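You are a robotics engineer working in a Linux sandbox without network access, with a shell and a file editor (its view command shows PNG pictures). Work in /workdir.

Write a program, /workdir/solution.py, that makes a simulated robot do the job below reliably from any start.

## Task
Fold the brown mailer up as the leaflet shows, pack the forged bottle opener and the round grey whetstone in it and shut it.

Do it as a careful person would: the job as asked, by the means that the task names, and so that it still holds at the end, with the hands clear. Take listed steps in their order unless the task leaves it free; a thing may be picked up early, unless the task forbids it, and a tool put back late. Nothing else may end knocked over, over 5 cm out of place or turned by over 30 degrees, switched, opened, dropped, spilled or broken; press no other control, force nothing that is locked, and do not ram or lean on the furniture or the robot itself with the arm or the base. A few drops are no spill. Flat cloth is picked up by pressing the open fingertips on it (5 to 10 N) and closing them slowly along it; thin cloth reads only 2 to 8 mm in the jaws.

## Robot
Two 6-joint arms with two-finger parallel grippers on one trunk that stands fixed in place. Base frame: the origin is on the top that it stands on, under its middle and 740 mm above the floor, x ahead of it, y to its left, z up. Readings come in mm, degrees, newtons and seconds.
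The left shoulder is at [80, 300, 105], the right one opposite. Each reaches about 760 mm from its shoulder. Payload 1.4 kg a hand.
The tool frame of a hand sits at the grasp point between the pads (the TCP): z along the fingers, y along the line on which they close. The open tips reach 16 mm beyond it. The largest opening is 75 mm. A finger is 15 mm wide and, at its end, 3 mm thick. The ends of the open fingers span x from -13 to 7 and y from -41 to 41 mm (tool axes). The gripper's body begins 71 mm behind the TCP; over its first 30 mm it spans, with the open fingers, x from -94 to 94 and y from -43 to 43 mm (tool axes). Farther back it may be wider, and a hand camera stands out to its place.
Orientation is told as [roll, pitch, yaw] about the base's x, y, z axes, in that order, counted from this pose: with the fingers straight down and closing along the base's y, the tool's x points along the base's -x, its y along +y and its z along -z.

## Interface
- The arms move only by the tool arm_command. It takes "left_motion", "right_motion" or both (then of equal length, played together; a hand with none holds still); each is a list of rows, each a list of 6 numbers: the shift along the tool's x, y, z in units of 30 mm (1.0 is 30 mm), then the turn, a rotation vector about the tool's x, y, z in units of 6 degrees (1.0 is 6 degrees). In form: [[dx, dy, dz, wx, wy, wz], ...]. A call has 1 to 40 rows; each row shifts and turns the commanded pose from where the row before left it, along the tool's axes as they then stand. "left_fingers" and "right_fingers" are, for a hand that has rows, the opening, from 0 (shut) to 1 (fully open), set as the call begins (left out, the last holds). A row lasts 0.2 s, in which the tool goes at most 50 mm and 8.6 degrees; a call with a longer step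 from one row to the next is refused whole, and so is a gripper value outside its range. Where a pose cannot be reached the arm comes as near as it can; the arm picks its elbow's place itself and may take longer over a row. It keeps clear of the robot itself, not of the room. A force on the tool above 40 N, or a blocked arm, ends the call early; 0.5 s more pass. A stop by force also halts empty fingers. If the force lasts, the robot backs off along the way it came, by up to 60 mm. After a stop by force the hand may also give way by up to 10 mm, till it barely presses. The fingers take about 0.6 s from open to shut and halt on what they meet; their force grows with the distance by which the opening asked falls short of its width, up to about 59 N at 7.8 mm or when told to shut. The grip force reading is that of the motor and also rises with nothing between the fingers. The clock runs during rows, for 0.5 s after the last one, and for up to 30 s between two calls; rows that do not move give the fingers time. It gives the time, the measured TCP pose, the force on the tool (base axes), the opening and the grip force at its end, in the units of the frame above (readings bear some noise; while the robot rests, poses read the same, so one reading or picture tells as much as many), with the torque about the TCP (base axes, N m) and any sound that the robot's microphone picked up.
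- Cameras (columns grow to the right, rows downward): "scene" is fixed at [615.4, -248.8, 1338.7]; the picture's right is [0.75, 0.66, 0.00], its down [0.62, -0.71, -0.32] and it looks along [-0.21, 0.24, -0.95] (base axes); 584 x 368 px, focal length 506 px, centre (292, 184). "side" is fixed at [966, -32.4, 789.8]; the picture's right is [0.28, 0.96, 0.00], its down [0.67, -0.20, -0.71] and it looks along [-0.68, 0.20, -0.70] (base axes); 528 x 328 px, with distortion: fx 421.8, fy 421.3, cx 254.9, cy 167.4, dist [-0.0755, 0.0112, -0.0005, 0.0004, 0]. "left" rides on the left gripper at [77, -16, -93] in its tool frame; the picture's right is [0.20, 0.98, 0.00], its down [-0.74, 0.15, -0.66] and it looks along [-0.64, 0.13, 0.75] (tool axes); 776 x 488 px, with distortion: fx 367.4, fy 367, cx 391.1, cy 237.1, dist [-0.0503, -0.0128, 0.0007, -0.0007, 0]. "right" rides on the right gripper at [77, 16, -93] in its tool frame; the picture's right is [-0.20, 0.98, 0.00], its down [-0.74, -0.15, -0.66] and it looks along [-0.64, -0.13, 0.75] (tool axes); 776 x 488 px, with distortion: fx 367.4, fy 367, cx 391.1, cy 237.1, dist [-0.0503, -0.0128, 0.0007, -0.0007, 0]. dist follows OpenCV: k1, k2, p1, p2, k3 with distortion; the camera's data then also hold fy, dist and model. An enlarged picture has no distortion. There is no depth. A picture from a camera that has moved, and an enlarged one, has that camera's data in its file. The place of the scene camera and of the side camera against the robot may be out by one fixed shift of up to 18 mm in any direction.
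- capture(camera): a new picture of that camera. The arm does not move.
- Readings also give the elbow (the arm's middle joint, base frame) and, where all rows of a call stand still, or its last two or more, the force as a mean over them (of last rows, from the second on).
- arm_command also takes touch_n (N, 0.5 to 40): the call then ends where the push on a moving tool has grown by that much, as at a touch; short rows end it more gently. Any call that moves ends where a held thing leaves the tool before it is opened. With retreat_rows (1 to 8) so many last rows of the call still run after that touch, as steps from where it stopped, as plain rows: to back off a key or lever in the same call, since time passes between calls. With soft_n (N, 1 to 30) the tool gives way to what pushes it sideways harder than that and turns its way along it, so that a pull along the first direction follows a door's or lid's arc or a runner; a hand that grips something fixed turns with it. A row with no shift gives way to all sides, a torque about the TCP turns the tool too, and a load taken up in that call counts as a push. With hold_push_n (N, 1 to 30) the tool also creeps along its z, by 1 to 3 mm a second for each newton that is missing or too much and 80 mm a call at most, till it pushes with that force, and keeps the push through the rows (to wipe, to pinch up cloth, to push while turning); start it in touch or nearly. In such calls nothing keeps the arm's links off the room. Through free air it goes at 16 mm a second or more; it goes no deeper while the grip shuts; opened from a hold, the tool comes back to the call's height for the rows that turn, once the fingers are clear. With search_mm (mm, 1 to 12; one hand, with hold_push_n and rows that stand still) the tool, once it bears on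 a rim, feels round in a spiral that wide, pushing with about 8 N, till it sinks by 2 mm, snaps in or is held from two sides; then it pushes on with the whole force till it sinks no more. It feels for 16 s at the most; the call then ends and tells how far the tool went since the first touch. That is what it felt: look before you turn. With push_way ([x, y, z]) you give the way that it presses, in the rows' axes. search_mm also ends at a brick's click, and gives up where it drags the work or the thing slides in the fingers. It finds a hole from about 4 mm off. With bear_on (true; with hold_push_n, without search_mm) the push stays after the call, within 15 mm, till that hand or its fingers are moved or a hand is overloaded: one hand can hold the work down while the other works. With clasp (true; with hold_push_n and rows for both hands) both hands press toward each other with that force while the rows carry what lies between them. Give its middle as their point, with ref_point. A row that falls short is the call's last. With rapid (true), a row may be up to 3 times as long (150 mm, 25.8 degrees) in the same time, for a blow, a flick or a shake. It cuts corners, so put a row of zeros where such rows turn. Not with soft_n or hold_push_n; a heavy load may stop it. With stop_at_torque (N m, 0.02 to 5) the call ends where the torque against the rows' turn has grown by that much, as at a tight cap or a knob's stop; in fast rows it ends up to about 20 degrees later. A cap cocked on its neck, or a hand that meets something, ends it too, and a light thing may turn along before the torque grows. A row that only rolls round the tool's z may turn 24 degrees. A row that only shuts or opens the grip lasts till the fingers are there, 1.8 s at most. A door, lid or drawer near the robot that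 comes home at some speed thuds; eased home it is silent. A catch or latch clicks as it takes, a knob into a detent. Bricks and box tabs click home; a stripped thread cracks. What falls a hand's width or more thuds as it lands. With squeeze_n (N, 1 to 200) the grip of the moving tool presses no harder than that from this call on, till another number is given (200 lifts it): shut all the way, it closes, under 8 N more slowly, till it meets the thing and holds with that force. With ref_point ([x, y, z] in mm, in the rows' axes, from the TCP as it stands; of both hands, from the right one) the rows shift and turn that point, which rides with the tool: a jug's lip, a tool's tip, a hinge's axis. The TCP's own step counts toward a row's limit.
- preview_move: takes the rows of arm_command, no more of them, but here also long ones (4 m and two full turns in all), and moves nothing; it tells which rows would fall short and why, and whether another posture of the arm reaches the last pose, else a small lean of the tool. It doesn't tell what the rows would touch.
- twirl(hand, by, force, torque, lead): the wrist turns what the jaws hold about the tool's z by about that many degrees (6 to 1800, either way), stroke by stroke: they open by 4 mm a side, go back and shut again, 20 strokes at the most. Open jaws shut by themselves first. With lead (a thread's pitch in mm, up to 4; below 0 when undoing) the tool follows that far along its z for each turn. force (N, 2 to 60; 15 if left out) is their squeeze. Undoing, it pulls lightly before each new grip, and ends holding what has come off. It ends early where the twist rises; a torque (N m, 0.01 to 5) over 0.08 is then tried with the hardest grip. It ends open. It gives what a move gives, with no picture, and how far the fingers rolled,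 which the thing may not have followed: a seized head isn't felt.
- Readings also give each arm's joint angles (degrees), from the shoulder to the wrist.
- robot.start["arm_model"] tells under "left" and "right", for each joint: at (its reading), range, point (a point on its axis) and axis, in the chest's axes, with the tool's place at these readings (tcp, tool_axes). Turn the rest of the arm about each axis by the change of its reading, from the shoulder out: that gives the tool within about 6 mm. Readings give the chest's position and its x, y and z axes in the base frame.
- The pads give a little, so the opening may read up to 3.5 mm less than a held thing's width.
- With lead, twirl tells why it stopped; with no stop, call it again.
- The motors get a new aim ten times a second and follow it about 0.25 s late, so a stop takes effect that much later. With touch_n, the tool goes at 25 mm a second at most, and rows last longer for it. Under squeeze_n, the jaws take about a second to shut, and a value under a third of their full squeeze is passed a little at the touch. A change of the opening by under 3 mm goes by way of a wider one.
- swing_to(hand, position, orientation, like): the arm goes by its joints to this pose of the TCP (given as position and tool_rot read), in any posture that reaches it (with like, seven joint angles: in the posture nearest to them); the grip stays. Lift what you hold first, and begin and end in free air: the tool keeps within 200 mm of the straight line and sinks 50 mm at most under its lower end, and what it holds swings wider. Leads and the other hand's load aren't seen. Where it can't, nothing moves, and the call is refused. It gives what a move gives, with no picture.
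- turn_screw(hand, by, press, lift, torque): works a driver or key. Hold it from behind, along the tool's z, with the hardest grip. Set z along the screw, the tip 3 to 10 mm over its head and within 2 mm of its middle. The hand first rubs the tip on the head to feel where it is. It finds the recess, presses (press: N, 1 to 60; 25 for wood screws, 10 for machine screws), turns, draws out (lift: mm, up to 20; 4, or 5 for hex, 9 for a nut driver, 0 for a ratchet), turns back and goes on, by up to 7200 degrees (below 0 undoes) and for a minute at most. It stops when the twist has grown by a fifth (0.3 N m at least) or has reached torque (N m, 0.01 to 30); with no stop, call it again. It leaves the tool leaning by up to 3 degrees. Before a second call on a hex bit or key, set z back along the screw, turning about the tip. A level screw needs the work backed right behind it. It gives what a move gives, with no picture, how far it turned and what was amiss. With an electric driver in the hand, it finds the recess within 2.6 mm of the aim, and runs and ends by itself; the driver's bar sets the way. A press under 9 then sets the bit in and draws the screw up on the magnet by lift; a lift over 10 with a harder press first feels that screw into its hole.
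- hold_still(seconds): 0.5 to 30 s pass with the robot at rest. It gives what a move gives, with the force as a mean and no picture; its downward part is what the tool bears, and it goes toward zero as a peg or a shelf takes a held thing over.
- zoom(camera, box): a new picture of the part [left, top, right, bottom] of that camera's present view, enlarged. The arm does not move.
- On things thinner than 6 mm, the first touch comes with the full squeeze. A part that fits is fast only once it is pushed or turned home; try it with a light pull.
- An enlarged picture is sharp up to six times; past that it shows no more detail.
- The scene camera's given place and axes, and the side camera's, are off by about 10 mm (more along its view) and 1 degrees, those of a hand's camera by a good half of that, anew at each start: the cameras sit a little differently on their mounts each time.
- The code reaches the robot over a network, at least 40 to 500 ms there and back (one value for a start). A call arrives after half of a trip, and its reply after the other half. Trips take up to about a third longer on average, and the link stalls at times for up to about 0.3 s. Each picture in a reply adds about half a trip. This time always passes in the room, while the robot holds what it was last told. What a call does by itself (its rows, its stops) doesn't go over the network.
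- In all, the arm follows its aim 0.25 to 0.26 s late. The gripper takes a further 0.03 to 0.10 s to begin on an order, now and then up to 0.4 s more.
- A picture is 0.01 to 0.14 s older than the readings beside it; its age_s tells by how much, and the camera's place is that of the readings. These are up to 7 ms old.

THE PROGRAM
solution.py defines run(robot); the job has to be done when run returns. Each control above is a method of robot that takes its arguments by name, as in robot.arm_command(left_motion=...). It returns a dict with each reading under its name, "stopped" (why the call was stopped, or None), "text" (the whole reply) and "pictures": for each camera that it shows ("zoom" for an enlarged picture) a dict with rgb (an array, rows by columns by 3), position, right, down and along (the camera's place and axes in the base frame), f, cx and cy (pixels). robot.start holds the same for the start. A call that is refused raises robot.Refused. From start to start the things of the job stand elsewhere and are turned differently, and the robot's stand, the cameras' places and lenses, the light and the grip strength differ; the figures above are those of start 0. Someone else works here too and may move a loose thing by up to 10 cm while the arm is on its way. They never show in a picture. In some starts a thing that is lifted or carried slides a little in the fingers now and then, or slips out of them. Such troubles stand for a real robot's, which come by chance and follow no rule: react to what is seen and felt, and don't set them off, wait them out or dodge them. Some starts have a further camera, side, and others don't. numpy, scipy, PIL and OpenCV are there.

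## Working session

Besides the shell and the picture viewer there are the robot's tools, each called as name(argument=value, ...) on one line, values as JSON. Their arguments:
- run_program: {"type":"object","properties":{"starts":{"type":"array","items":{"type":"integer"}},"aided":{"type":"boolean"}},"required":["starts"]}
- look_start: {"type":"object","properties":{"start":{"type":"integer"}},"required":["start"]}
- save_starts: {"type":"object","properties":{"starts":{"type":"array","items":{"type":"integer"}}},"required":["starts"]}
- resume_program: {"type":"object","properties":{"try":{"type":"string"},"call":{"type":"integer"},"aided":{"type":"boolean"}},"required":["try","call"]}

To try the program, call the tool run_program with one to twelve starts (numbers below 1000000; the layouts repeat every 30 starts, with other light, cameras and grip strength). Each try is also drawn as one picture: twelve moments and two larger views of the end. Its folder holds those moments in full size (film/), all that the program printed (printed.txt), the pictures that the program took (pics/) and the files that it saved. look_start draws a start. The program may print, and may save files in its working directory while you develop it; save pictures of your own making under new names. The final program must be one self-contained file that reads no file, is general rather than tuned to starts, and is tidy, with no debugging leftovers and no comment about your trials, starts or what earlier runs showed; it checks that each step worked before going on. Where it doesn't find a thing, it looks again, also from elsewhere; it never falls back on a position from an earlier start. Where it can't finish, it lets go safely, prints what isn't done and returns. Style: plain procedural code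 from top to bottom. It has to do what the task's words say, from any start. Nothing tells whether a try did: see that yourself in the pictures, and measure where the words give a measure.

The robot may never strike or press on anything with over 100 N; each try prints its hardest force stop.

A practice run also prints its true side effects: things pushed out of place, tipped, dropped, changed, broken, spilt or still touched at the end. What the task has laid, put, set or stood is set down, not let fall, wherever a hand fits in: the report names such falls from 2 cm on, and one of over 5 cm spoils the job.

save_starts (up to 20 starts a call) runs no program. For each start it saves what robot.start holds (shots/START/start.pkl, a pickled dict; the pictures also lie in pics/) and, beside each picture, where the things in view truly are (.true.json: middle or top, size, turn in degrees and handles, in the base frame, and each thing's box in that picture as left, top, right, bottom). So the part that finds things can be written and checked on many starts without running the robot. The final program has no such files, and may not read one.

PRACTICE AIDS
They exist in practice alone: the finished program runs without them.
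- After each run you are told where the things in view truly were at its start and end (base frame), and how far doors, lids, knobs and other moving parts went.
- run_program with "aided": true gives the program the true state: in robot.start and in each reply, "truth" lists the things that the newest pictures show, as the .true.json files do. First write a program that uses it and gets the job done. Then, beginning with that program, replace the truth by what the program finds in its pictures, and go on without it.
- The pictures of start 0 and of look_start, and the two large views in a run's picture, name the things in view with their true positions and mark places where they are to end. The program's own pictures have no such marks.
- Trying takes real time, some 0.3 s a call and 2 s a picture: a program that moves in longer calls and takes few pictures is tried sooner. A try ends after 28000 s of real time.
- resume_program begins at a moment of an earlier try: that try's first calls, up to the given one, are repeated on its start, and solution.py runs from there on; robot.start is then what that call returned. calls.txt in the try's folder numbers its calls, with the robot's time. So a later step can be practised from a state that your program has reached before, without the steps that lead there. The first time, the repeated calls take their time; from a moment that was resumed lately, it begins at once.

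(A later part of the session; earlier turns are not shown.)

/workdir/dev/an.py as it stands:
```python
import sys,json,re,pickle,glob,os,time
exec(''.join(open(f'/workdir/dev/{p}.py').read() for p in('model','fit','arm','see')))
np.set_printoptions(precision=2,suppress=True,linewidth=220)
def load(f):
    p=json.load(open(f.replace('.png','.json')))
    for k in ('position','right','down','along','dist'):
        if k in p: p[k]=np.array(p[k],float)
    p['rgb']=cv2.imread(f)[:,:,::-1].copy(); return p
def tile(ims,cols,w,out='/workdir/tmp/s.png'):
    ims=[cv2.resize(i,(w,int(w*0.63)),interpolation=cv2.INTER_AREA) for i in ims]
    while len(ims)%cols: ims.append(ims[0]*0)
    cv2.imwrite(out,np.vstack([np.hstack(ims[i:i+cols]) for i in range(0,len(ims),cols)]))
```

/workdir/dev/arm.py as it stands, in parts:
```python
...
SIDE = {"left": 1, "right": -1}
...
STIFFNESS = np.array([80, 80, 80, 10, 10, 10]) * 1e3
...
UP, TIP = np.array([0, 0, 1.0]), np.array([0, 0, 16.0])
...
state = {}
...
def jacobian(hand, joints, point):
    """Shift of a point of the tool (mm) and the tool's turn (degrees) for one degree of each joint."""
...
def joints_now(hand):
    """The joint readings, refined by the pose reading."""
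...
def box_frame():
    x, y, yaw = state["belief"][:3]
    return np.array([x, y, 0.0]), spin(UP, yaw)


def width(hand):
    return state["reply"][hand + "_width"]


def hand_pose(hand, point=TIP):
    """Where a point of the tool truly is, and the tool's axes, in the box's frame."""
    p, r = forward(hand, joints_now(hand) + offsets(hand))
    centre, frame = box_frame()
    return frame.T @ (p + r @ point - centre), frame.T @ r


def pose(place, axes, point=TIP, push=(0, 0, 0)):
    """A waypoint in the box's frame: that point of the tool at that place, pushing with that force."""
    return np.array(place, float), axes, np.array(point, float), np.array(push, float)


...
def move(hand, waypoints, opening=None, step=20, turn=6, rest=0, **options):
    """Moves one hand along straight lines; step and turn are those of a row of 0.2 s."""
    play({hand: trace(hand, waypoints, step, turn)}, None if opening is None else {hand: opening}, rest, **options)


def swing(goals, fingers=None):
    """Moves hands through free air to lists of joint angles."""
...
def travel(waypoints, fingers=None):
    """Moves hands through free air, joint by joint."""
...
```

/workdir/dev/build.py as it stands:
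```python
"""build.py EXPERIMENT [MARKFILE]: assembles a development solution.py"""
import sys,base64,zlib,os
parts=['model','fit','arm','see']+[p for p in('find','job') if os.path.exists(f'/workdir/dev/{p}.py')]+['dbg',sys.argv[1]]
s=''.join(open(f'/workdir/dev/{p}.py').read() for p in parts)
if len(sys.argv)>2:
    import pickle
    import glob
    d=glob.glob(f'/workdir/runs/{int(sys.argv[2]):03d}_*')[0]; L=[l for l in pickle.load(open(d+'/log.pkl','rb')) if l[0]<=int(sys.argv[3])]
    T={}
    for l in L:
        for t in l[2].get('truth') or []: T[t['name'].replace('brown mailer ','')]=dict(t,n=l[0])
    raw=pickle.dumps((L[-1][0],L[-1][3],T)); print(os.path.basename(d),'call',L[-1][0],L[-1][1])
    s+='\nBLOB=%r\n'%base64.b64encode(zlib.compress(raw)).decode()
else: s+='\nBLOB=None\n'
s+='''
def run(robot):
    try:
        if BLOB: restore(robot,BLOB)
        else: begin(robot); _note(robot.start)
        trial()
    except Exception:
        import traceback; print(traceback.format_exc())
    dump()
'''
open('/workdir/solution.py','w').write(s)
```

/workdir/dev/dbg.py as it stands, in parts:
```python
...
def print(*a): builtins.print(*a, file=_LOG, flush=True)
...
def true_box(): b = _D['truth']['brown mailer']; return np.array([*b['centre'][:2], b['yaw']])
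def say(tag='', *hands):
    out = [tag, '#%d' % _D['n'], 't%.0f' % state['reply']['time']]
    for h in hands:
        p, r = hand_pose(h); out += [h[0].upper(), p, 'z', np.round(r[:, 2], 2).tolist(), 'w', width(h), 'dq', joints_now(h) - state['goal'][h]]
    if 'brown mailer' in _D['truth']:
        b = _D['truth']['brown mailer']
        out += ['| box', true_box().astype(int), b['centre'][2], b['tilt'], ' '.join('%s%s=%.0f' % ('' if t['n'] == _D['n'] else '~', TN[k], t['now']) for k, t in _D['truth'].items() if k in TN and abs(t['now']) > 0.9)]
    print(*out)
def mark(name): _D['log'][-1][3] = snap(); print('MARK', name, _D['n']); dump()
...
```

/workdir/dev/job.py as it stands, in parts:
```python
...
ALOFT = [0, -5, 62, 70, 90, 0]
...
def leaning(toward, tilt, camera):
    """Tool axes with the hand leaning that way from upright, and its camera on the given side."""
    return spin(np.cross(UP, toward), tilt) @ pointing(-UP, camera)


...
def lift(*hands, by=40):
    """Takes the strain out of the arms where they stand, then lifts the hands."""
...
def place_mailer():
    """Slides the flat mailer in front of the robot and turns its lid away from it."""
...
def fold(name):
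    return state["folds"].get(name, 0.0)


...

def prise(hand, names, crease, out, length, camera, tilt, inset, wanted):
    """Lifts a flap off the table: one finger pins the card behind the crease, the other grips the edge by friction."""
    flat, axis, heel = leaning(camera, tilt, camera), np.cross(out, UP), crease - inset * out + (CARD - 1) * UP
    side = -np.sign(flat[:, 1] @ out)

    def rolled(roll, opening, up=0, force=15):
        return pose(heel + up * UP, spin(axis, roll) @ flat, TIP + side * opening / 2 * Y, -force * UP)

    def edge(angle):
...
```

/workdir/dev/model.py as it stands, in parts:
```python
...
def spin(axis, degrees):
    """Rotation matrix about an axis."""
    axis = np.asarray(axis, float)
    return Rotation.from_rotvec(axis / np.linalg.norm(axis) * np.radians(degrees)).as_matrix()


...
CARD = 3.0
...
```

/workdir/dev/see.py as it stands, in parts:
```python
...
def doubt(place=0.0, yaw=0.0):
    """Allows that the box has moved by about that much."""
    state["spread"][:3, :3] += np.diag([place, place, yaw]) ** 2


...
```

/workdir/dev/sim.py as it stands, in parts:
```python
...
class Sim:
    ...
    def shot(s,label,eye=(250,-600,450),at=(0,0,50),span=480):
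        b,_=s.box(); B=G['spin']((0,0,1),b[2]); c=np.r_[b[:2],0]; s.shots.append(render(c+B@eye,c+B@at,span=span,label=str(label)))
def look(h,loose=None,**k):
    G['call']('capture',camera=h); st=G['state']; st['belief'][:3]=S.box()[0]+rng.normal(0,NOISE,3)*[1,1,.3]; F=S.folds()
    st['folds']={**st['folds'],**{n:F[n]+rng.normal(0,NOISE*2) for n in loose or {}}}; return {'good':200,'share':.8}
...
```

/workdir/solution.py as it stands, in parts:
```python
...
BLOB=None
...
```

```bash
cd /workdir; python3 - <<'E'
s=open('/workdir/dev/job.py').read()
a=s.index("def prise(")
s=s[:a]+'''def prise(hand, names, crease, out, length, camera, tilt, wanted, most):
    """Lifts a flap off the table: one finger pins the card behind the crease, the other grips the edge by friction."""
    flat, axis, loose = leaning(camera, tilt, camera), np.cross(out, UP), {name: 8 for name in names}
    side = -np.sign(flat[:, 1] @ out)

    def rolled(roll, opening, back=0, force=0):
        axes = spin(axis, roll) @ flat
        return pose(crease - inset * out + (CARD - 1) * UP - back * axes[:, 2], axes, TIP + side * opening / 2 * Y, -force * UP)

    def edge(angle):
        run, rise = inset + length * np.cos(np.radians(angle)), length * np.sin(np.radians(angle))
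        return np.hypot(run, rise), np.degrees(np.arctan2(rise, run))

    for attempt in range(7):
        angle = max(sum(map(fold, names)), 0)
        if angle >= wanted:
            break
        peak = min(18 + 6 * angle, 40 + 1.6 * angle, most)
        inset = min(np.sqrt(70.5 ** 2 - (length * np.sin(np.radians(angle))) ** 2) - length * np.cos(np.radians(angle)), 30)
        (span, slope), (end_span, end_slope) = edge(angle), edge(peak)
        start = max(slope - 10, min(slope / 3, 3) - 2.6)
        end, narrow = start + end_slope - slope, np.cos(np.radians(slope - start))
        if attempt == 0:
            travel({hand: [rolled(start, 75, 70), rolled(start, 75, 25)]}, {hand: 75})
            look(hand, loose)
        move(hand, [rolled(start, 75, 25), rolled(start, 75, 8)], step=10)
        look(hand, loose)
        move(hand, [rolled(start, 75), rolled(start, 75, 0, 18)], step=5)
        say("  landed %.1f" % start, hand)
        move(hand, [rolled(start, span * narrow, 0, 18)], end_span * narrow - 9, rest=6, squeeze_n=11)
        say("  pinched %.1f" % (span * narrow), hand)
        move(hand, [rolled(end, end_span * narrow, 0, 18)], turn=3 if angle < 3 else 4, rest=14)
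        say("  rolled %.1f %.0f" % (end_span * narrow, peak), hand); shot(names[0])
        move(hand, [rolled(end, 75, 0, 18)], 75, rest=1, squeeze_n=200)
        move(hand, [rolled(end, 75, -1, 3), rolled(end, 75, 30)], step=10)
        doubt(2, 1)
        state["folds"].update({name: max(fold(name), 0.4 * peak / len(names)) for name in names})
        look(hand, loose)
    lift(hand, by=50)
    say("prised", hand)
    return sum(map(fold, names)) >= wanted
'''
open('/workdir/dev/job.py','w').write(s)
E
cat > dev/e12.py <<'E'
def trial():
    if not BLOB:
        state['belief'][:3]=true_box(); state['spread'][:3,:3]=np.diag([3,3,1])**2
        rise(); place_mailer(); mark('placed')
    if 1: swing({'left':[ALOFT]})
    prise('right',['back'],np.array([110,52.5,0]),Y,55.5,X,20,50,100); mark('back')
    prise('right',['front'],np.array([40,-52.5,0]),-Y,58.6,X,10,28,68); mark('front')
E
python3 dev/build.py e12; python3 dev/sim.py 230 15 -90 | cut -c1-200
```

```text
MARK placed 2
  landed -2.6 #8 t14 R [111.7  74.9   3. ] z [-0.33, -0.03, -0.94] w 74.8 dq [ 0.4 -0.4 -0.3  0.8  1.2 -0.1] | box [229  14 -90] 1 0 
  pinched 70.4 #9 t18 R [111.3  79.6   3.8] z [-0.33, -0.01, -0.94] w 61.2 dq [ 0.2 -0.5 -0.3 -0.5  1.9  0.2] | box [231  14 -89] 1 0 top+=1
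  rolled 69.8 18 #10 t22 R [110.7  78.1  11.6] z [-0.34, 0.22, -0.92] w 60.5 dq [-0.  -0.2 -0.1 -0.7  1.4 -0.4] | box [231  14 -89] 1 0 back ear+=7
  landed -2.6 #16 t31 R [112.2  75.3   3. ] z [-0.33, -0.03, -0.94] w 74.8 dq [ 0.3 -0.4 -0.3  0.8  1.1 -0.1] | box [228  14 -90] 1 0 back ear+=5
  pinched 70.4 #17 t35 R [111.   79.5   3.7] z [-0.33, -0.01, -0.94] w 61.2 dq [ 0.  -0.4 -0.3 -0.5  1.6  0.2] | box [228  14 -89] 1 0 back=2 lid=-1 top+=1 back ear+=4
  rolled 69.8 19 #18 t39 R [110.5  77.7  11.9] z [-0.34, 0.22, -0.91] w 60.5 dq [-0.  -0.1 -0.1 -0.7  1.3 -0.4] | box [228  14 -89] 1 0 back=1 lid=-2 back ear+=6
  landed -2.5 #24 t48 R [112.1  75.3   3. ] z [-0.33, -0.03, -0.94] w 74.8 dq [ 0.2 -0.4 -0.3  0.8  1.  -0.1] | box [225  14 -90] 1 0 back ear+=5
  pinched 70.4 #25 t52 R [111.   79.6   3.7] z [-0.33, -0.01, -0.94] w 61.1 dq [-0.  -0.4 -0.3 -0.5  1.5  0.2] | box [225  14 -89] 1 0 back=2 lid=-1 top+=1 back ear+=4
  rolled 69.7 20 #26 t57 R [110.5  77.5  12.5] z [-0.34, 0.24, -0.91] w 60.3 dq [-0.  -0.1 -0.1 -0.8  1.3 -0.4] | box [225  14 -89] 1 0 back=1 lid=-2 back ear+=6
  landed -2.5 #32 t65 R [112.1  75.3   3. ] z [-0.33, -0.03, -0.94] w 74.8 dq [ 0.2 -0.4 -0.3  0.8  1.  -0.1] | box [221  13 -90] 1 0 back ear+=5
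  pinched 70.4 #33 t69 R [111.   79.6   3.7] z [-0.33, -0.01, -0.94] w 61.1 dq [-0.  -0.4 -0.3 -0.5  1.5  0.2] | box [222  13 -89] 1 0 back=2 lid=-1 top+=1 back ear+=4
  rolled 69.7 20 #34 t74 R [110.5  77.5  12.5] z [-0.34, 0.24, -0.91] w 60.3 dq [-0.  -0.1 -0.1 -0.8  1.3 -0.4] | box [222  13 -89] 1 0 back=1 lid=-2 back ear+=6
  landed -2.5 #40 t82 R [112.2  75.3   3. ] z [-0.33, -0.03, -0.94] w 74.8 dq [ 0.2 -0.4 -0.3  0.8  1.  -0.1] | box [218  13 -90] 1 0 back ear+=5
  pinched 70.4 #41 t86 R [111.   79.5   3.7] z [-0.33, -0.01, -0.94] w 61.1 dq [-0.  -0.4 -0.3 -0.5  1.5  0.2] | box [218  13 -89] 1 0 back=2 lid=-1 top+=1 back ear+=4
  rolled 69.7 20 #42 t91 R [110.5  77.5  12.4] z [-0.34, 0.24, -0.91] w 60.4 dq [-0.  -0.1 -0.1 -0.7  1.3 -0.4] | box [218  13 -89] 1 0 back=1 lid=-2 back ear+=6
  landed -2.5 #48 t100 R [112.1  75.3   3. ] z [-0.33, -0.03, -0.94] w 74.8 dq [ 0.2 -0.4 -0.3  0.8  1.  -0.1] | box [215  13 -90] 1 0 back ear+=5
  pinched 70.4 #49 t103 R [111.   79.4   3.7] z [-0.34, -0.01, -0.94] w 61.1 dq [-0.  -0.4 -0.3 -0.4  1.5  0.2] | box [216  12 -89] 1 0 back=2 lid=-1 top+=1 back ear+=4
  rolled 69.6 21 #50 t108 R [110.5  77.3  12.6] z [-0.34, 0.25, -0.91] w 60.3 dq [-0.  -0.1 -0.1 -0.7  1.3 -0.4] | box [215  12 -89] 1 0 back=1 lid=-2 back ear+=6
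  landed -2.5 #56 t117 R [112.2  75.3   3. ] z [-0.33, -0.03, -0.94] w 74.8 dq [ 0.2 -0.4 -0.3  0.8  1.  -0.1] | box [212  12 -90] 1 0 back ear+=5
  pinched 70.4 #57 t120 R [111.   79.4   3.7] z [-0.34, -0.01, -0.94] w 61.1 dq [-0.  -0.5 -0.3 -0.4  1.5  0.2] | box [212  12 -89] 1 0 back=2 lid=-1 top+=1 back ear+=4
  rolled 69.7 20 #58 t125 R [110.5  77.4  12.5] z [-0.34, 0.24, -0.91] w 60.3 dq [-0.  -0.1 -0.1 -0.7  1.3 -0.4] | box [212  12 -89] 1 0 back=1 lid=-2 back ear+=6
prised #62 t132 R [119.3  71.6  87.9] z [-0.34, 0.22, -0.91] w 75.0 dq [-0.   0.   0.  -0.1 -0.  -0. ] | box [208  11 -90] 1 0 back ear+=5
MARK back 62
  landed -2.6 #67 t139 R [ 41.2 -78.8   2.3] z [-0.17, 0.04, -0.98] w 74.7 dq [-0.2 -0.3 -0.2  0.7 -0.4  0.1] | box [208  11 -90] 1 0 back ear+=4
  pinched 70.4 #68 t142 R [ 41.2 -82.3   2.8] z [-0.17, 0.02, -0.99] w 62.3 dq [ 0.3 -0.3 -0.3  1.1 -1.3  0.6] | box [206  11 -90] 1 0 front=1 back ear+=3
  rolled 69.9 18 #69 t147 R [ 41.4 -81.3  11.3] z [-0.17, -0.24, -0.96] w 60.7 dq [ 0.2 -0.  -0.1  0.9 -1.4  0.4] | box [206  11 -90] 1 0 front=16 back ear+=3
  landed -1.5 #75 t156 R [ 41.3 -78.2   2.3] z [-0.17, 0.03, -0.99] w 75.0 dq [ 0.1 -0.2 -0.1  0.5  0.2  0.1] | box [208  11 -90] 1 0 front=2 back ear+=2
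  pinched 70.3 #76 t159 R [ 41.2 -80.    3. ] z [-0.17, 0.01, -0.99] w 62.7 dq [ 0.3 -0.2 -0.3  0.9 -0.8  0.3] | box [207  11 -90] 1 0 front=4 back ear+=2
  rolled 67.7 42 #77 t165 R [ 41.4 -75.8  19.9] z [-0.17, -0.52, -0.84] w 58.2 dq [ 0.2  0.3  0.2  0.7 -1.1  0.4] | box [207  11 -90] 1 0 front=36 back ear+=1
  landed 2.6 #83 t174 R [ 41.2 -77.7   5.1] z [-0.17, -0.04, -0.98] w 74.9 dq [ 0.1 -0.2 -0.1  0.5  0.3  0.1] | box [211  11 -89] 1 0 front=13
  pinched 69.4 #84 t177 R [ 41.2 -79.1   5.4] z [-0.17, -0.06, -0.98] w 61.0 dq [ 0.2 -0.2 -0.2  0.8 -0.7  0.3] | box [211  11 -89] 1 0 front=17
  rolled 63.9 64 #85 t183 R [ 41.  -70.2  24.7] z [-0.17, -0.71, -0.68] w 54.7 dq [ 0.4  0.5  0.4  0.7 -1.1  0.2] | box [212  11 -90] 1 0 front=61
Traceback (most recent call last):
  File "solution", line 843, in run
  File "solution", line 835, in trial
  File "solution", line 775, in prise
  File "solution", line 630, in lift
  File "solution", line 616, in both
  File "solution", line 380, in trace
Stuck: the right arm cannot reach its way

 sim 189 s, real 34 s
```

```bash
cd /workdir; python3 - <<'E'
s=open('/workdir/dev/job.py').read()
s=s.replace('''    lift(hand, by=50)
    say("prised", hand)''','''    if attempt:
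        travel({hand: [rolled(end / 2, 75, 90)]})
    say("prised", hand)''').replace("for attempt in range(7):","for attempt in range(6):")
open('/workdir/dev/job.py','w').write(s)
E
python3 dev/build.py e12; python3 dev/dry.py 28
```

```text
Traceback (most recent call last):
  File "<string>", line 844, in run
  File "<string>", line 836, in trial
  File "<string>", line 771, in prise
  File "<string>", line 435, in move
  File "<string>", line 380, in trace
Stuck: the right arm cannot reach its way

 201.80000000000007 s 31 pictures
```

run_program(starts=[28,26], aided=true)

```text
start 28: the program ran to its end; ended at 226 s after 113 calls; force stops 0; side effects: none; picture: runs/023_start28/film.png
truly, at the start (base frame, mm): brown mailer middle [217.0, -16.0, 2.0], turned 111.0 degrees; forged bottle opener middle [267.0, -305.0, 9.0], turned 65.0 degrees; brown mailer inside top [214.0, -17.0, 3.0], turned 111.0 degrees; round grey whetstone middle [241.0, 286.0, 9.0], turned -154.0 degrees; brown mailer left inner wall middle [288.0, -195.0, 2.0], turned to 0.0 degrees (shut 90.0, open 0.0); brown mailer left wall top middle [276.0, -165.0, 2.0], turned to 0.0 degrees (shut 90.0, open 0.0); brown mailer left outer wall middle [264.0, -135.0, 2.0], turned to -0.0 degrees (shut 90.0, open 0.0); brown mailer left front ear middle [336.0, -96.0, 2.0], turned to -0.0 degrees (shut 90.0, open 0.0); brown mailer right front ear middle [249.0, 123.0, 2.0], turned to -0.0 degrees (shut 90.0, open 0.0); brown mailer left back ear middle [186.0, -155.0, 2.0], turned to 0.0 degrees (shut 90.0, open 0.0); brown mailer right inner wall middle [147.0, 164.0, 2.0], turned to 0.0 degrees (shut 90.0, open 0.0); brown mailer right wall top middle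 [159.0, 134.0, 2.0], turned to 0.0 degrees (shut 90.0, open 0.0); brown mailer right outer wall middle [171.0, 103.0, 2.0], turned to -0.0 degrees (shut 90.0, open 0.0); brown mailer front wall middle [294.0, 14.0, 2.0], turned to -0.0 degrees (shut 90.0, open 0.0); brown mailer left lid wing middle [106.0, -176.0, 2.0], turned to 0.0 degrees (shut 90.0, open 0.0); brown mailer back wall middle [141.0, -46.0, 2.0], turned to -0.0 degrees (shut 90.0, open 0.0)
truly, at the end (base frame, mm): brown mailer middle [217.0, -16.0, 2.0], turned 111.0 degrees; forged bottle opener middle [267.0, -305.0, 9.0], turned 65.0 degrees; brown mailer inside top [214.0, -17.0, 3.0], turned 111.0 degrees; round grey whetstone middle [241.0, 286.0, 9.0], turned -154.0 degrees; brown mailer front wall middle [294.0, 14.0, 2.0], turned to -0.0 degrees (shut 90.0, open 0.0); brown mailer back wall middle [141.0, -46.0, 2.0], turned to 0.0 degrees (shut 90.0, open 0.0); brown mailer left front ear middle [336.0, -96.0, 2.0], turned to -0.0 degrees (shut 90.0, open 0.0); brown mailer left outer wall middle [264.0, -135.0, 2.0], turned to -0.0 degrees (shut 90.0, open 0.0); brown mailer right front ear middle [249.0, 123.0, 2.0], turned to -0.0 degrees (shut 90.0, open 0.0); brown mailer right outer wall middle [171.0, 103.0, 2.0], turned to 0.0 degrees (shut 90.0, open 0.0); brown mailer left back ear middle [186.0, -155.0, 2.0], turned to 0.0 degrees (shut 90.0, open 0.0); brown mailer left wall top middle [276.0, -165.0, 2.0], turned to 0.0 degrees (shut 90.0, open 0.0); brown mailer right back ear middle [99.0, 64.0, 2.0], turned to 0.0 degrees (shut 90.0, open 0.0); brown mailer right wall top middle [159.0, 134.0, 2.0], turned to 0.0 degrees (shut 90.0, open 0.0); brown mailer left inner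 wall middle [288.0, -196.0, 2.0], turned to -0.0 degrees (shut 90.0, open 0.0); brown mailer lid middle [66.0, -75.0, 2.0], turned to -0.0 degrees (shut 90.0, open 0.0)
truly, parts that move: brown mailer left inner wall turns from 90 (shut) to 0 (open) degrees: 0 at the start, 0 to 0 on the way, -0 at the end; brown mailer left wall top turns from 90 (shut) to 0 (open) degrees: 0 at the start, 0 to 0 on the way, 0 at the end; brown mailer left outer wall turns from 90 (shut) to 0 (open) degrees: -0 at the start, -0 to -0 on the way, -0 at the end; brown mailer left front ear turns from 90 (shut) to 0 (open) degrees: -0 at the start, -0 to -0 on the way, -0 at the end; brown mailer right front ear turns from 90 (shut) to 0 (open) degrees: -0 at the start, -0 to -0 on the way, -0 at the end; brown mailer left back ear turns from 90 (shut) to 0 (open) degrees: 0 at the start, 0 to 0 on the way, 0 at the end; brown mailer right inner wall turns from 90 (shut) to 0 (open) degrees: 0 at the start, 0 to 0 on the way, 0 at the end; brown mailer right wall top turns from 90 (shut) to 0 (open) degrees: 0 at the start, 0 to 0 on the way, 0 at the end

start 26: the program ran to its end; ended at 108 s after 69 calls; force stops 1, the hardest at 46 N; side effects: none; picture: runs/023_start26/film.png
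truly, at the start (base frame, mm): brown mailer middle [181.0, 28.0, 2.0], turned 66.0 degrees; forged bottle opener middle [218.0, -428.0, 9.0], turned -115.0 degrees; brown mailer inside top [177.0, 30.0, 3.0], turned 66.0 degrees; round grey whetstone middle [204.0, 360.0, 9.0], turned 132.0 degrees; brown mailer right inner wall middle [260.0, 204.0, 2.0], turned to 0.0 degrees (shut 90.0, open 0.0); brown mailer right wall top middle [247.0, 175.0, 2.0], turned to 0.0 degrees (shut 90.0, open 0.0); brown mailer right front ear middle [302.0, 103.0, 2.0], turned to -0.0 degrees (shut 90.0, open 0.0); brown mailer right outer wall middle [233.0, 145.0, 2.0], turned to -0.0 degrees (shut 90.0, open 0.0); brown mailer right back ear middle [155.0, 169.0, 2.0], turned to 0.0 degrees (shut 90.0, open 0.0); brown mailer front wall middle [255.0, -5.0, 2.0], turned to -0.0 degrees (shut 90.0, open 0.0); brown mailer right lid wing middle [77.0, 194.0, 2.0], turned to 0.0 degrees (shut 90.0, open 0.0); brown mailer left front ear middle [206.0, -112.0, 2.0], turned to -0.0 degrees (shut 90.0, open 0.0); brown mailer left inner wall middle [101.0, -148.0, 2.0], turned to 0.0 degrees (shut 90.0, open 0.0); brown mailer back wall middle [106.0, 62.0, 2.0], turned to -0.0 degrees (shut 90.0, open 0.0); brown mailer left wall top middle [115.0, -118.0, 2.0], turned to 0.0 degrees (shut 90.0, open 0.0); brown mailer left outer wall middle [128.0, -89.0, 2.0], turned to -0.0 degrees (shut 90.0, open 0.0)
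truly, at the end (base frame, mm): brown mailer middle [181.0, 28.0, 2.0], turned 66.0 degrees; forged bottle opener middle [218.0, -428.0, 9.0], turned -115.0 degrees; brown mailer inside top [177.0, 30.0, 3.0], turned 66.0 degrees; round grey whetstone middle [204.0, 360.0, 9.0], turned 132.0 degrees; brown mailer left front ear middle [206.0, -112.0, 2.0], turned to -0.0 degrees (shut 90.0, open 0.0); brown mailer front wall middle [255.0, -5.0, 2.0], turned to -0.0 degrees (shut 90.0, open 0.0); brown mailer left outer wall middle [128.0, -89.0, 2.0], turned to -0.0 degrees (shut 90.0, open 0.0); brown mailer left wall top middle [115.0, -118.0, 2.0], turned to 0.0 degrees (shut 90.0, open 0.0); brown mailer left inner wall middle [101.0, -148.0, 2.0], turned to 0.0 degrees (shut 90.0, open 0.0); brown mailer left back ear middle [59.0, -46.0, 2.0], turned to 0.0 degrees (shut 90.0, open 0.0); brown mailer right front ear middle [302.0, 103.0, 2.0], turned to -0.0 degrees (shut 90.0, open 0.0); brown mailer back wall middle [106.0, 62.0, 2.0], turned to -0.0 degrees (shut 90.0, open 0.0); brown mailer right outer wall middle [233.0, 145.0, 2.0], turned to -0.0 degrees (shut 90.0, open 0.0); brown mailer right wall top middle [247.0, 175.0, 2.0], turned to 0.0 degrees (shut 90.0, open 0.0); brown mailer right back ear middle [155.0, 169.0, 2.0], turned to 0.0 degrees (shut 90.0, open 0.0); brown mailer lid middle [32.0, 95.0, 2.0], turned to -0.0 degrees (shut 90.0, open 0.0)
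truly, parts that move: brown mailer right inner wall turns from 90 (shut) to 0 (open) degrees: 0 at the start, 0 to 0 on the way, 0 at the end; brown mailer right wall top turns from 90 (shut) to 0 (open) degrees: 0 at the start, 0 to 0 on the way, 0 at the end; brown mailer right front ear turns from 90 (shut) to 0 (open) degrees: -0 at the start, -0 to -0 on the way, -0 at the end; brown mailer right outer wall turns from 90 (shut) to 0 (open) degrees: -0 at the start, -0 to -0 on the way, -0 at the end; brown mailer right back ear turns from 90 (shut) to 0 (open) degrees: 0 at the start, 0 to 0 on the way, 0 at the end; brown mailer front wall turns from 90 (shut) to 0 (open) degrees: -0 at the start, -0 to -0 on the way, -0 at the end; brown mailer right lid wing turns from 90 (shut) to 0 (open) degrees: 0 at the start, 0 to 0 on the way, 0 at the end; brown mailer left front ear turns from 90 (shut) to 0 (open) degrees: -0 at the start, -0 to -0 on the way, -0 at the end
```

```bash
cd /workdir; for s in 28 26; do cut -c1-190 runs/023_start$s/log.txt; done
```

```text
   look left 5 good 349 0.86 chg [-0.9 -1.8  0.6  3.  -3.7 -3.4] box [216.3 -14.7 111.1] dq [ 0.   0.8 -0.2  0.7  1.6  0.3] 
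   look right 7 good 507 0.85 chg [ 0.8  2.  -1.4 -5.   3.1 -6. ] box [216.9 -15.2 111.4] dq [0.1 0.7 0.7 0.6 1.2 0.7] 
   look left 13 FAILED
slid #13 t21 | box [217 -16 111] 2.0 0 
   look left 15 FAILED
   look right 16 FAILED
   look left 21 FAILED
slid #21 t35 | box [217 -16 111] 2.0 0 
   look left 23 FAILED
   look right 24 FAILED
   look left 29 FAILED
slid #29 t49 | box [217 -16 111] 2.0 0 
   look right 31 FAILED
   look left 32 FAILED
   look right 37 FAILED
slid #37 t61 | box [217 -16 111] 2.0 0 
MARK placed 37
   look right 40 FAILED
   look right 42 FAILED
  landed -2.6 #43 t72 R [135.5  86.9  56.9] z [-0.31, 0.02, -0.95] w 74.7 dq [-3.2 -5.2 -7.3 11.9  3.2  1.2] | box [217 -16 111] 2.0 0 
  pinched 70.4 #44 t75 R [134.8  86.4  57.9] z [-0.31, 0.02, -0.95] w 60.7 dq [-3.2 -5.3 -7.4 11.7  3.2  1. ] | box [217 -16 111] 2.0 0 
  rolled 69.8 18 #45 t80 R [144.6  56.9  57.9] z [-0.27, 0.14, -0.95] w 60.7 dq [-3.  -5.5 -7.6 18.7  0.7  1.9] | box [217 -16 111] 2.0 0 
   look right 48 FAILED
   look right 50 FAILED
  landed -0.7 #51 t88 R [136.3  83.5  56. ] z [-0.3, 0.04, -0.95] w 74.6 dq [-3.2 -5.3 -6.9 12.1  2.8  1.3] | box [217 -16 111] 2.0 0 
  pinched 70.1 #52 t91 R [136.4  81.5  57.6] z [-0.3, 0.04, -0.95] w 58.6 dq [-3.2 -5.6 -7.  12.3  2.9  1.1] | box [217 -16 111] 2.0 0 
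  rolled 65.6 52 #53 t96 R [160.4  24.8  43.2] z [-0.21, 0.38, -0.9] w 57.0 dq [-2.6 -7.7 -7.2 28.5 -3.1  4. ] | box [217 -16 111] 2.0 0 
   look right 56 FAILED
   look right 58 FAILED
  landed 6.1 #59 t105 R [139.4  70.5  57.6] z [-0.29, 0.11, -0.95] w 74.9 dq [-3.  -5.7 -6.7 14.7  1.9  1.9] | box [217 -16 111] 2.0 0 
  pinched 69.4 #60 t108 R [141.4  66.1  57.3] z [-0.28, 0.1, -0.95] w 53.9 dq [-3.1 -5.9 -6.6 15.2  2.   1.8] | box [217 -16 111] 2.0 0 
  rolled 61.0 73 #61 t114 R [163.   20.6  31. ] z [-0.19, 0.56, -0.81] w 51.9 dq [ -1.9 -10.2  -6.7  34.   -4.3   4.5] | box [217 -16 111] 2.0 0 
   look right 64 FAILED
   look right 66 FAILED
  landed 12.6 #67 t123 R [142.   55.2  58.5] z [-0.28, 0.15, -0.95] w 74.5 dq [-2.8 -5.9 -7.2 18.5 -0.1  1.4] | box [217 -16 111] 2.0 0 
  pinched 69.4 #68 t125 R [146.4  52.9  58. ] z [-0.26, 0.16, -0.95] w 51.0 dq [-3.  -6.3 -7.  18.8  0.9  2.2] | box [217 -16 111] 2.0 0 
  rolled 58.0 87 #69 t132 R [156.1  28.6  32.9] z [-0.22, 0.71, -0.67] w 49.7 dq [ -2.5 -16.   -6.   38.8  -5.    4.2] | box [217 -16 111] 2.0 0 
   look right 72 FAILED
   look right 74 FAILED
  landed 16.6 #75 t142 R [144.7  49.5  55.9] z [-0.26, 0.19, -0.95] w 74.6 dq [-2.7 -5.7 -7.4 20.  -0.3  1.6] | box [217 -16 111] 2.0 0 
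  pinched 69.4 #76 t144 R [147.6  46.8  55.9] z [-0.25, 0.2, -0.95] w 47.7 dq [-2.7 -6.  -7.3 20.3  0.3  2.4] | box [217 -16 111] 2.0 0 
  rolled 55.7 95 #77 t150 R [146.2  34.9  40. ] z [-0.25, 0.8, -0.54] w 46.5 dq [ -2.7 -22.3  -5.3  43.   -4.8   3.8] | box [217 -16 111] 2.0 0 
   look right 80 FAILED
   look right 82 FAILED
  landed 19.1 #83 t161 R [147.7  43.3  53.1] z [-0.25, 0.22, -0.94] w 74.6 dq [-2.3 -6.  -6.7 20.8 -0.2  2.1] | box [217 -16 111] 2.0 0 
  pinched 69.4 #84 t163 R [149.6  40.9  53.9] z [-0.24, 0.23, -0.94] w 46.9 dq [-2.4 -6.5 -6.8 21.1  0.1  3.1] | box [217 -16 111] 2.0 0 
  rolled 54.4 100 #85 t169 R [139.7  39.4  45.5] z [-0.27, 0.84, -0.48] w 46.1 dq [ -3.3 -26.2  -5.   45.5  -4.8   3.3] | box [217 -16 111] 2.0 0 
   look right 88 FAILED
prised #89 t177 R [147.6  27.3 176. ] z [-0.35, 0.63, -0.69] w 75.3 dq [ -1.2  -2.7 -14.5  11.8   3.3   2. ] | box [217 -16 111] 2.0 0 
MARK back 89
   look right 91 FAILED
   look right 93 FAILED
  landed -2.6 #94 t185 R [ 53.6 -79.5  52.9] z [-0.14, -0.0, -0.99] w 75.3 dq [-2.5 -3.9 -8.3 14.9 -2.4  1.9] | box [217 -16 111] 2.0 0 
  pinched 70.4 #95 t187 R [ 55.8 -74.6  51.2] z [-0.14, -0.01, -0.99] w 60.7 dq [-3.5 -3.6 -8.1 14.8 -2.9  1.8] | box [217 -16 111] 2.0 0 
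  rolled 69.9 18 #96 t192 R [ 48.4 -57.8  63.3] z [-0.18, -0.18, -0.97] w 60.7 dq [-3.2 -3.5 -8.5 11.8  1.2  1.5] | box [217 -16 111] 2.0 0 
   look right 99 FAILED
   look right 101 FAILED
  landed -0.6 #102 t200 R [ 53.3 -76.9  55.3] z [-0.15, -0.03, -0.99] w 74.5 dq [-2.8 -3.8 -8.6 14.8 -2.1  1.7] | box [217 -16 111] 2.0 0 
  pinched 70.0 #103 t203 R [ 55.2 -73.6  53.6] z [-0.14, -0.03, -0.99] w 58.6 dq [-3.1 -3.6 -8.3 14.7 -2.1  1.9] | box [217 -16 111] 2.0 0 
  rolled 66.3 52 #104 t208 R [ 33.6 -15.   64.3] z [-0.25, -0.43, -0.86] w 58.2 dq [-3.6 -4.3 -8.4  3.1  5.3 -1. ] | box [217 -16 111] 2.0 0 
   look right 107 FAILED
   look right 109 FAILED
  landed 7.0 #110 t217 R [ 48.5 -74.3  49. ] z [-0.17, -0.11, -0.98] w 75.2 dq [-1.5 -3.6 -5.8  9.9  0.3  3.3] | box [217 -16 111] 2.0 0 
  pinched 69.4 #111 t219 R [ 48.4 -67.8  47.7] z [-0.17, -0.12, -0.98] w 54.1 dq [-2.1 -3.1 -6.1  9.9  0.2  2.6] | box [217 -16 111] 2.0 0 
  rolled 63.4 68 #112 t225 R [25.8 -1.  43.9] z [-0.27, -0.53, -0.8] w 54.1 dq [-2.8 -4.8 -5.6 -4.8  6.3 -0.6] | box [217 -16 111] 2.0 0 
Traceback (most recent call last):
  File "solution.py", line 844, in run
    trial()
    ~~~~~^^
  File "solution.py", line 836, in trial
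    prise('right',['front'],np.array([40,-52.5,0]),-Y,58.6,X,10,28,68); mark('front')
    ~~~~~^^^^^^^^^^^^^^^^^^^^^^^^^^^^^^^^^^^^^^^^^^^^^^^^^^^^^^^^^^^^^
  File "solution.py", line 771, in prise
    move(hand, [rolled(end, 75, -1, 3), rolled(end, 75, 30)], step=10)
    ~~~~^^^^^^^^^^^^^^^^^^^^^^^^^^^^^^^^^^^^^^^^^^^^^^^^^^^^^^^^^^^^^^
  File "solution.py", line 435, in move
    play({hand: trace(hand, waypoints, step, turn)}, None if opening is None else {hand: opening}, rest, **options)
                ~~~~~^^^^^^^^^^^^^^^^^^^^^^^^^^^^^
  File "solution.py", line 380, in trace
    raise Stuck("the %s arm cannot reach its way" % hand)
<run_path>.Stuck: the right arm cannot reach its way

   look left 5 good 487 0.76 chg [-0.4 -1.2  1.4  3.9 -0.1 -4.9] box [181.8  27.7  65.7] dq [ 0.  -0.   1.  -0.4  1.5  0.6] 
   look right 7 good 450 0.91 chg [ 0.5  2.4 -1.3 -9.4 -7.4 -4.9] box [179.9  28.4  65.2] dq [-1.4  0.5  0.4  1.5 -0.1  0.4] 
   look left 13 FAILED
slid #13 t19 | box [181  28  66] 2.0 0 
   look left 15 FAILED
   look right 16 FAILED
   look left 21 FAILED
slid #21 t31 | box [181  28  66] 2.0 0 
   look left 23 FAILED
   look right 24 FAILED
   look left 29 FAILED
slid #29 t42 | box [181  28  66] 2.0 0 
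   look right 31 FAILED
   look left 32 FAILED
   look right 37 FAILED
slid #37 t52 | box [181  28  66] 2.0 0 
MARK placed 37
   look right 40 FAILED
   look right 42 FAILED
  landed -2.6 #43 t61 R [124.6  76.3   0.1] z [-0.28, -0.03, -0.96] w 75.2 dq [-0.5  0.2 -0.5  2.3  3.1  0.8] | box [181  28  66] 2.0 0 
  pinched 70.4 #44 t63 R [125.7  74.    0.6] z [-0.28, -0.03, -0.96] w 60.4 dq [-0.7 -0.1 -0.3  2.2  3.1  0.6] | box [181  28  66] 2.0 0 
  rolled 69.8 18 #45 t67 R [136.5  48.    4.1] z [-0.25, 0.1, -0.96] w 60.5 dq [-0.8 -0.2 -0.3  8.3  0.1  1.4] | box [181  28  66] 2.0 0 
   look right 48 FAILED
   look right 50 FAILED
  landed -0.7 #51 t74 R [125.5  71.5   2.1] z [-0.28, -0.02, -0.96] w 74.7 dq [-0.5 -0.  -0.5  3.3  2.6  1.1] | box [181  28  66] 2.0 0 
  pinched 70.1 #52 t76 R [127.1  69.6   1.9] z [-0.28, -0.02, -0.96] w 58.6 dq [-0.6 -0.  -0.5  3.4  2.8  0.9] | box [181  28  66] 2.0 0 
  rolled 65.6 52 #53 t81 R [132.2  40.7  15.6] z [-0.28, 0.45, -0.85] w 56.8 dq [-0.4 -2.4 -1.6 11.6 -2.3  3.2] | box [181  28  66] 2.0 0 
   look right 56 FAILED
   look right 58 FAILED
  landed 6.1 #59 t88 R [130.5  59.7   2.7] z [-0.27, 0.05, -0.96] w 74.7 dq [-0.4  0.1 -0.2  5.5  1.6  1.6] | box [181  28  66] 2.0 0 
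  pinched 69.4 #60 t90 R [132.   55.6   3.8] z [-0.26, 0.05, -0.96] w 53.3 dq [-0.5 -0.3 -0.1  5.9  1.5  1.5] | box [181  28  66] 2.0 0 
  rolled 61.0 73 #61 t96 R [131.1  37.   18.5] z [-0.27, 0.63, -0.73] w 51.5 dq [ 0.5 -3.3 -2.8 15.8 -2.   3.1] | box [181  28  66] 2.0 0 
   look right 64 FAILED
   look right 66 FAILED
  landed 12.6 #67 t103 R [131.9  51.1   5.5] z [-0.26, 0.12, -0.96] w 74.6 dq [-0.3  0.2 -0.8  7.8  0.2  1.2] | box [181  28  66] 2.0 0 
  pinched 69.4 #68 t105 R [136.5  44.2   4.1] z [-0.25, 0.12, -0.96] w 50.4 dq [-0.3 -0.3 -0.2  8.4  0.5  2. ] | box [181  28  66] 2.0 0 
   REMARK 69 ['stops so far: 1, the hardest at 46 N', 'stopped in row 13 (right hand): the force on the tool passed its limit at 46 N (the readings are from after the stop); the commanded po
Traceback (most recent call last):
  File "solution.py", line 844, in run
    trial()
    ~~~~~^^
  File "solution.py", line 835, in trial
    prise('right',['back'],np.array([110,52.5,0]),Y,55.5,X,20,50,100); mark('back')
    ~~~~~^^^^^^^^^^^^^^^^^^^^^^^^^^^^^^^^^^^^^^^^^^^^^^^^^^^^^^^^^^^^
  File "solution.py", line 768, in prise
    move(hand, [rolled(end, end_span * narrow, 0, 18)], turn=3 if angle < 3 else 4, rest=14)
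    ~~~~^^^^^^^^^^^^^^^^^^^^^^^^^^^^^^^^^^^^^^^^^^^^^^^^^^^^^^^^^^^^^^^^^^^^^^^^^^^^^^^^^^^^
  File "solution.py", line 435, in move
    play({hand: trace(hand, waypoints, step, turn)}, None if opening is None else {hand: opening}, rest, **options)
    ~~~~^^^^^^^^^^^^^^^^^^^^^^^^^^^^^^^^^^^^^^^^^^^^^^^^^^^^^^^^^^^^^^^^^^^^^^^^^^^^^^^^^^^^^^^^^^^^^^^^^^^^^^^^^^^
  File "solution.py", line 430, in play
    raise Stuck("a move was stopped: %s" % reply["stopped"])
<run_path>.Stuck: a move was stopped: stopped in row 13 (right hand): the force on the tool passed its limit at 46 N (the readings are from after the stop); the commanded pose is now the mea
```

```bash
cd /workdir; cat > dev/rep.py <<'E'
"""rep.py RUN FROM TO : hand poses per call"""
exec(open('/workdir/dev/an.py').read())
np.set_printoptions(precision=1)
d=glob.glob('/workdir/runs/'+sys.argv[1]+'*')[0]
for n,name,r,s in pickle.load(open(d+'/log.pkl','rb')):
    if int(sys.argv[2])<=n<=int(sys.argv[3]) and name!='capture':
        state.update(s); out=[n,'t%.0f'%r['time']]
        for h in SIDE:
            q=joints_now(h); dq=state['goal'][h]+state['extra'][h]-q
            F=box_frame()[1].T@np.linalg.lstsq(np.degrees(jacobian(h,q,TIP)[:3]).T[:5]/STIFFNESS[:5,None],np.radians(dq)[:5],rcond=None)[0]
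            out+=[h[0].upper(),hand_pose(h)[0],'F',F,'w',width(h),'read',np.array(r[h+'_contact_force'])]
        print(*out)
E
python3 dev/rep.py 023_start28 3 13;python3 dev/rep.py 023_start26 3 13
```

```text
3 t8 L [ 85.9 -52.3  44.1] F [ 0.7 -0.4  2.7] w 74.9 read [1.2 0.  1.3] R [-82.  112.1  68.8] F [  3.3  -2.5 -17.1] w 75.0 read [0.9 0.3 0.1]
8 t12 L [ 88.6 -57.6  43.6] F [0.3 0.1 0.8] w 0.0 read [ 0.8  0.5 -0.7] R [-88.2 116.1  62.2] F [  3.1  -2.4 -16.5] w 0.1 read [0.3 0.7 0.4]
9 t13 L [ 88.1 -54.   28.5] F [ -5.   -0.6 -12.6] w 0.0 read [ 0.2 -0.2  0.8] R [-88.2 116.1  62.2] F [ 12.1 -10.6 -48.6] w 0.1 read [-0.7  0.1 -0.3]
10 t14 L [ 87.3 -53.4  22.9] F [ -7.2  -1.1 -27.1] w 0.0 read [ 0.9 -1.2  0.9] R [-88.2 116.1  62.1] F [ 15.8 -14.7 -71.1] w 0.1 read [-0.3 -0.1 -0.1]
11 t18 L [156.7  -6.7  20.9] F [ -7.    2.  -32.1] w 0.0 read [ 0.5 -0.6  0. ] R [-105.8  -37.5   74.6] F [  9.2 -21.5 -54.4] w 0.1 read [-2.4 -1.5 -1.1]
12 t21 L [139.3 -23.9  92.5] F [ -6.5   0.5 -24.1] w 0.0 read [ 0.1  0.4 -0.7] R [-121.   -44.1  206.1] F [  8.8 -23.5 -42.2] w 0.1 read [-1.8 -0.1 -2.4]
3 t8 L [ 70.9 100.9  84.3] F [ -5.5  -4.3 -28.3] w 75.0 read [ 0.3 -0.8  1.7] R [-80.5 -53.3  49.4] F [ 0.3 -0.4 -1.1] w 74.9 read [0.6 0.4 1. ]
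8 t10 L [ 74.8 101.2  79.4] F [ -5.5  -4.3 -28.4] w 0.0 read [-0.1 -0.9  1.3] R [-91.7 -63.9  40.8] F [-0.2  0.2  1.7] w 0.0 read [-0.4 -0.3 -0.2]
9 t11 L [ 74.8 101.2  79.4] F [-15.2 -11.6 -59.6] w 0.0 read [0.6 0.5 0.5] R [-86.7 -58.9  26.9] F [  5.2  -0.2 -12.2] w 0.0 read [0.7 0.8 1.4]
10 t12 L [ 74.8 101.3  79.4] F [-19.7 -15.7 -81.7] w 0.0 read [0.5 1.  0.9] R [-86.7 -56.9  18.8] F [  6.8  -0.6 -24.9] w 0.0 read [-0.4  0.1  0.5]
11 t16 L [141.9 -75.7  94.3] F [ -7.8 -26.8 -64.5] w 0.0 read [-2.7  0.8 -0.3] R [-129.2  -28.4   18.9] F [  7.7   1.2 -28.3] w 0.0 read [1.6 1.5 0.8]
12 t19 L [171.6 -96.5 237.6] F [ -5.8 -25.8 -41.5] w 0.0 read [-2.8 -0.7 -3.1] R [-116.8  -31.6   87.7] F [  6.7   0.9 -21.3] w 0.0 read [ 0.1  0.3 -1.6]
```

View /workdir/runs/023_start28/film.png

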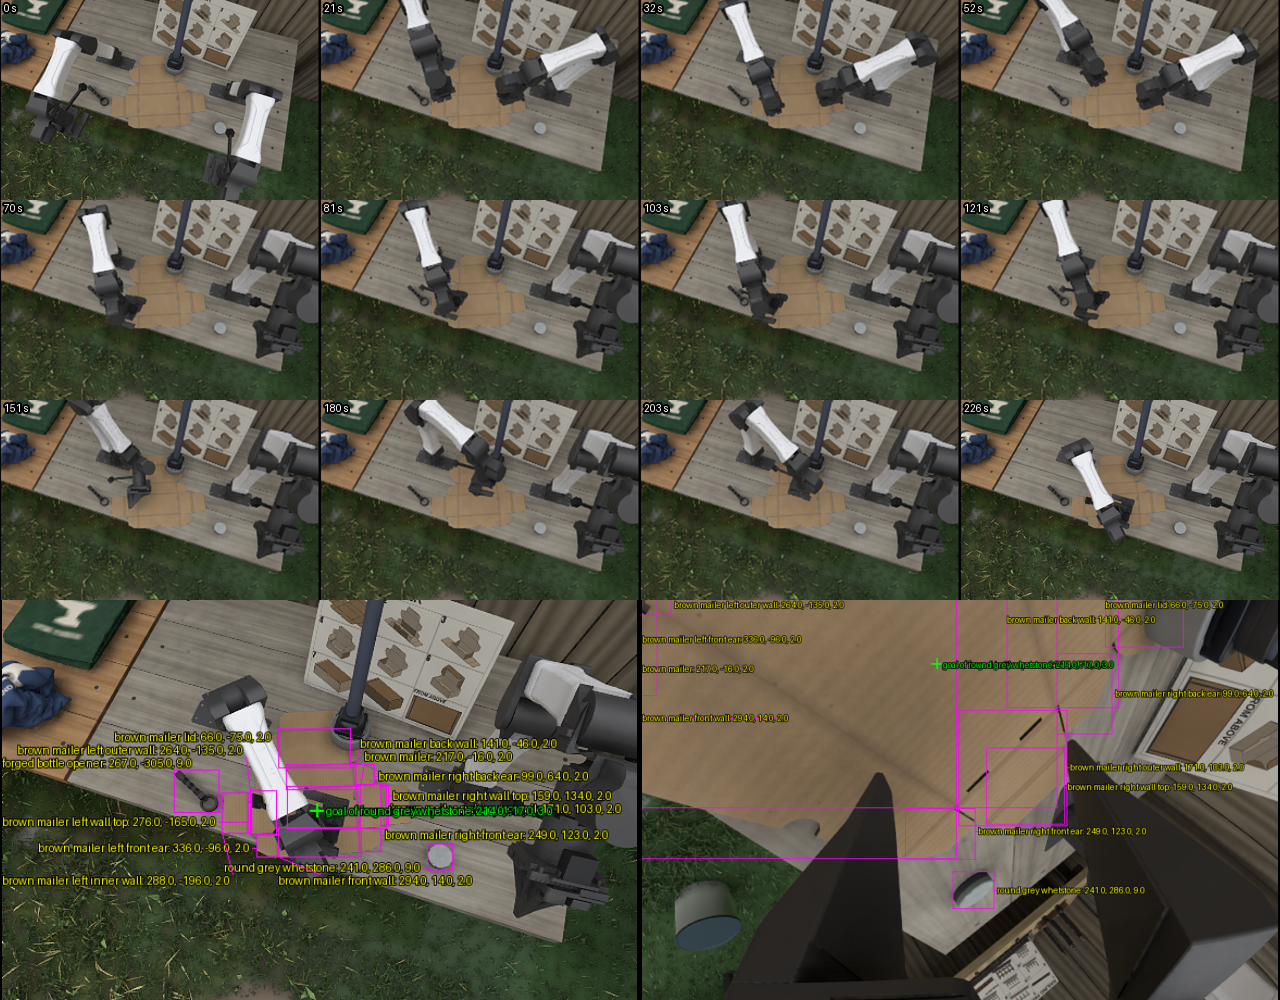

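```bash
cd /workdir; python3 - <<'E'
import pickle
L=pickle.load(open('runs/023_start28/log.pkl','rb'))
for n,name,r,s in L:
    if n in (3,9,11,43): print(n,[k for k in r if not k.startswith(('left','right'))]); print('\n'.join(l for l in r['text'].split('\n') if not l.startswith(('left_','chest','right_t','right_c','right_w','right_g'))))
E
grep -l preview runs/*/solution.py | head
```

```text
3 ['stopped', 'text', 'time', 'chest position', 'chest axes', 'truth']
time: 8.0
right_position: [139.2, -137.6, 83.7]
right_joint angles: [64.1, -30.3, 0.0, 136.0, 54.0, 90.3, 0.6]
right_elbow: [9.2, -400.0, 335.0]
right hand out of reach, approached as far as the arm can: row 16 (row 16: the arm would meet the robot's body; short by 26.0 mm and 4.0 degrees)
left joints allow a turn about the tool's z of: [120.0, -120.0]
right joints allow a turn about the tool's z of: [120.0, 0.0]
9 ['stopped', 'text', 'time', 'chest position', 'chest axes', 'truth']
time: 12.9
right_position: [138.5, -137.8, 82.9]
right_joint angles: [64.3, -30.6, 0.0, 136.4, 53.9, 90.2, 0.4]
right_elbow: [10.3, -402.8, 331.2]
right hand out of reach, approached as far as the arm can: row 1 (row 1: the arm would meet the robot's body; short by 14.0 mm and 1.0 degrees)
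left joints allow a turn about the tool's z of: [120.0, -120.0]
right joints allow a turn about the tool's z of: [130.0, 0.0]
11 ['stopped', 'text', 'time', 'chest position', 'chest axes', 'truth']
time: 17.8
left hand out of reach, approached as far as the arm can: row 14 (row 14: the arm would meet the robot's body; short by 4.0 mm and 1.0 degrees)
right_position: [288.4, -98.4, 96.9]
right_joint angles: [40.7, -5.4, 0.0, 116.9, 44.0, 88.8, 0.6]
right_elbow: [55.5, -303.6, 366.9]
left joints allow a turn about the tool's z of: [0.0, -130.0]
right joints allow a turn about the tool's z of: [120.0, -120.0]
43 ['stopped', 'text', 'time', 'chest position', 'chest axes', 'truth']
time: 72.4
right_position: [333.4, -115.8, 79.5]
right_joint angles: [31.9, 7.8, 0.0, 105.9, 54.2, 74.1, -53.4]
right_elbow: [105.8, -271.4, 367.6]
right joints allow a turn about the tool's z of: [180.0, -60.0]
runs/004_start2/solution.py
```

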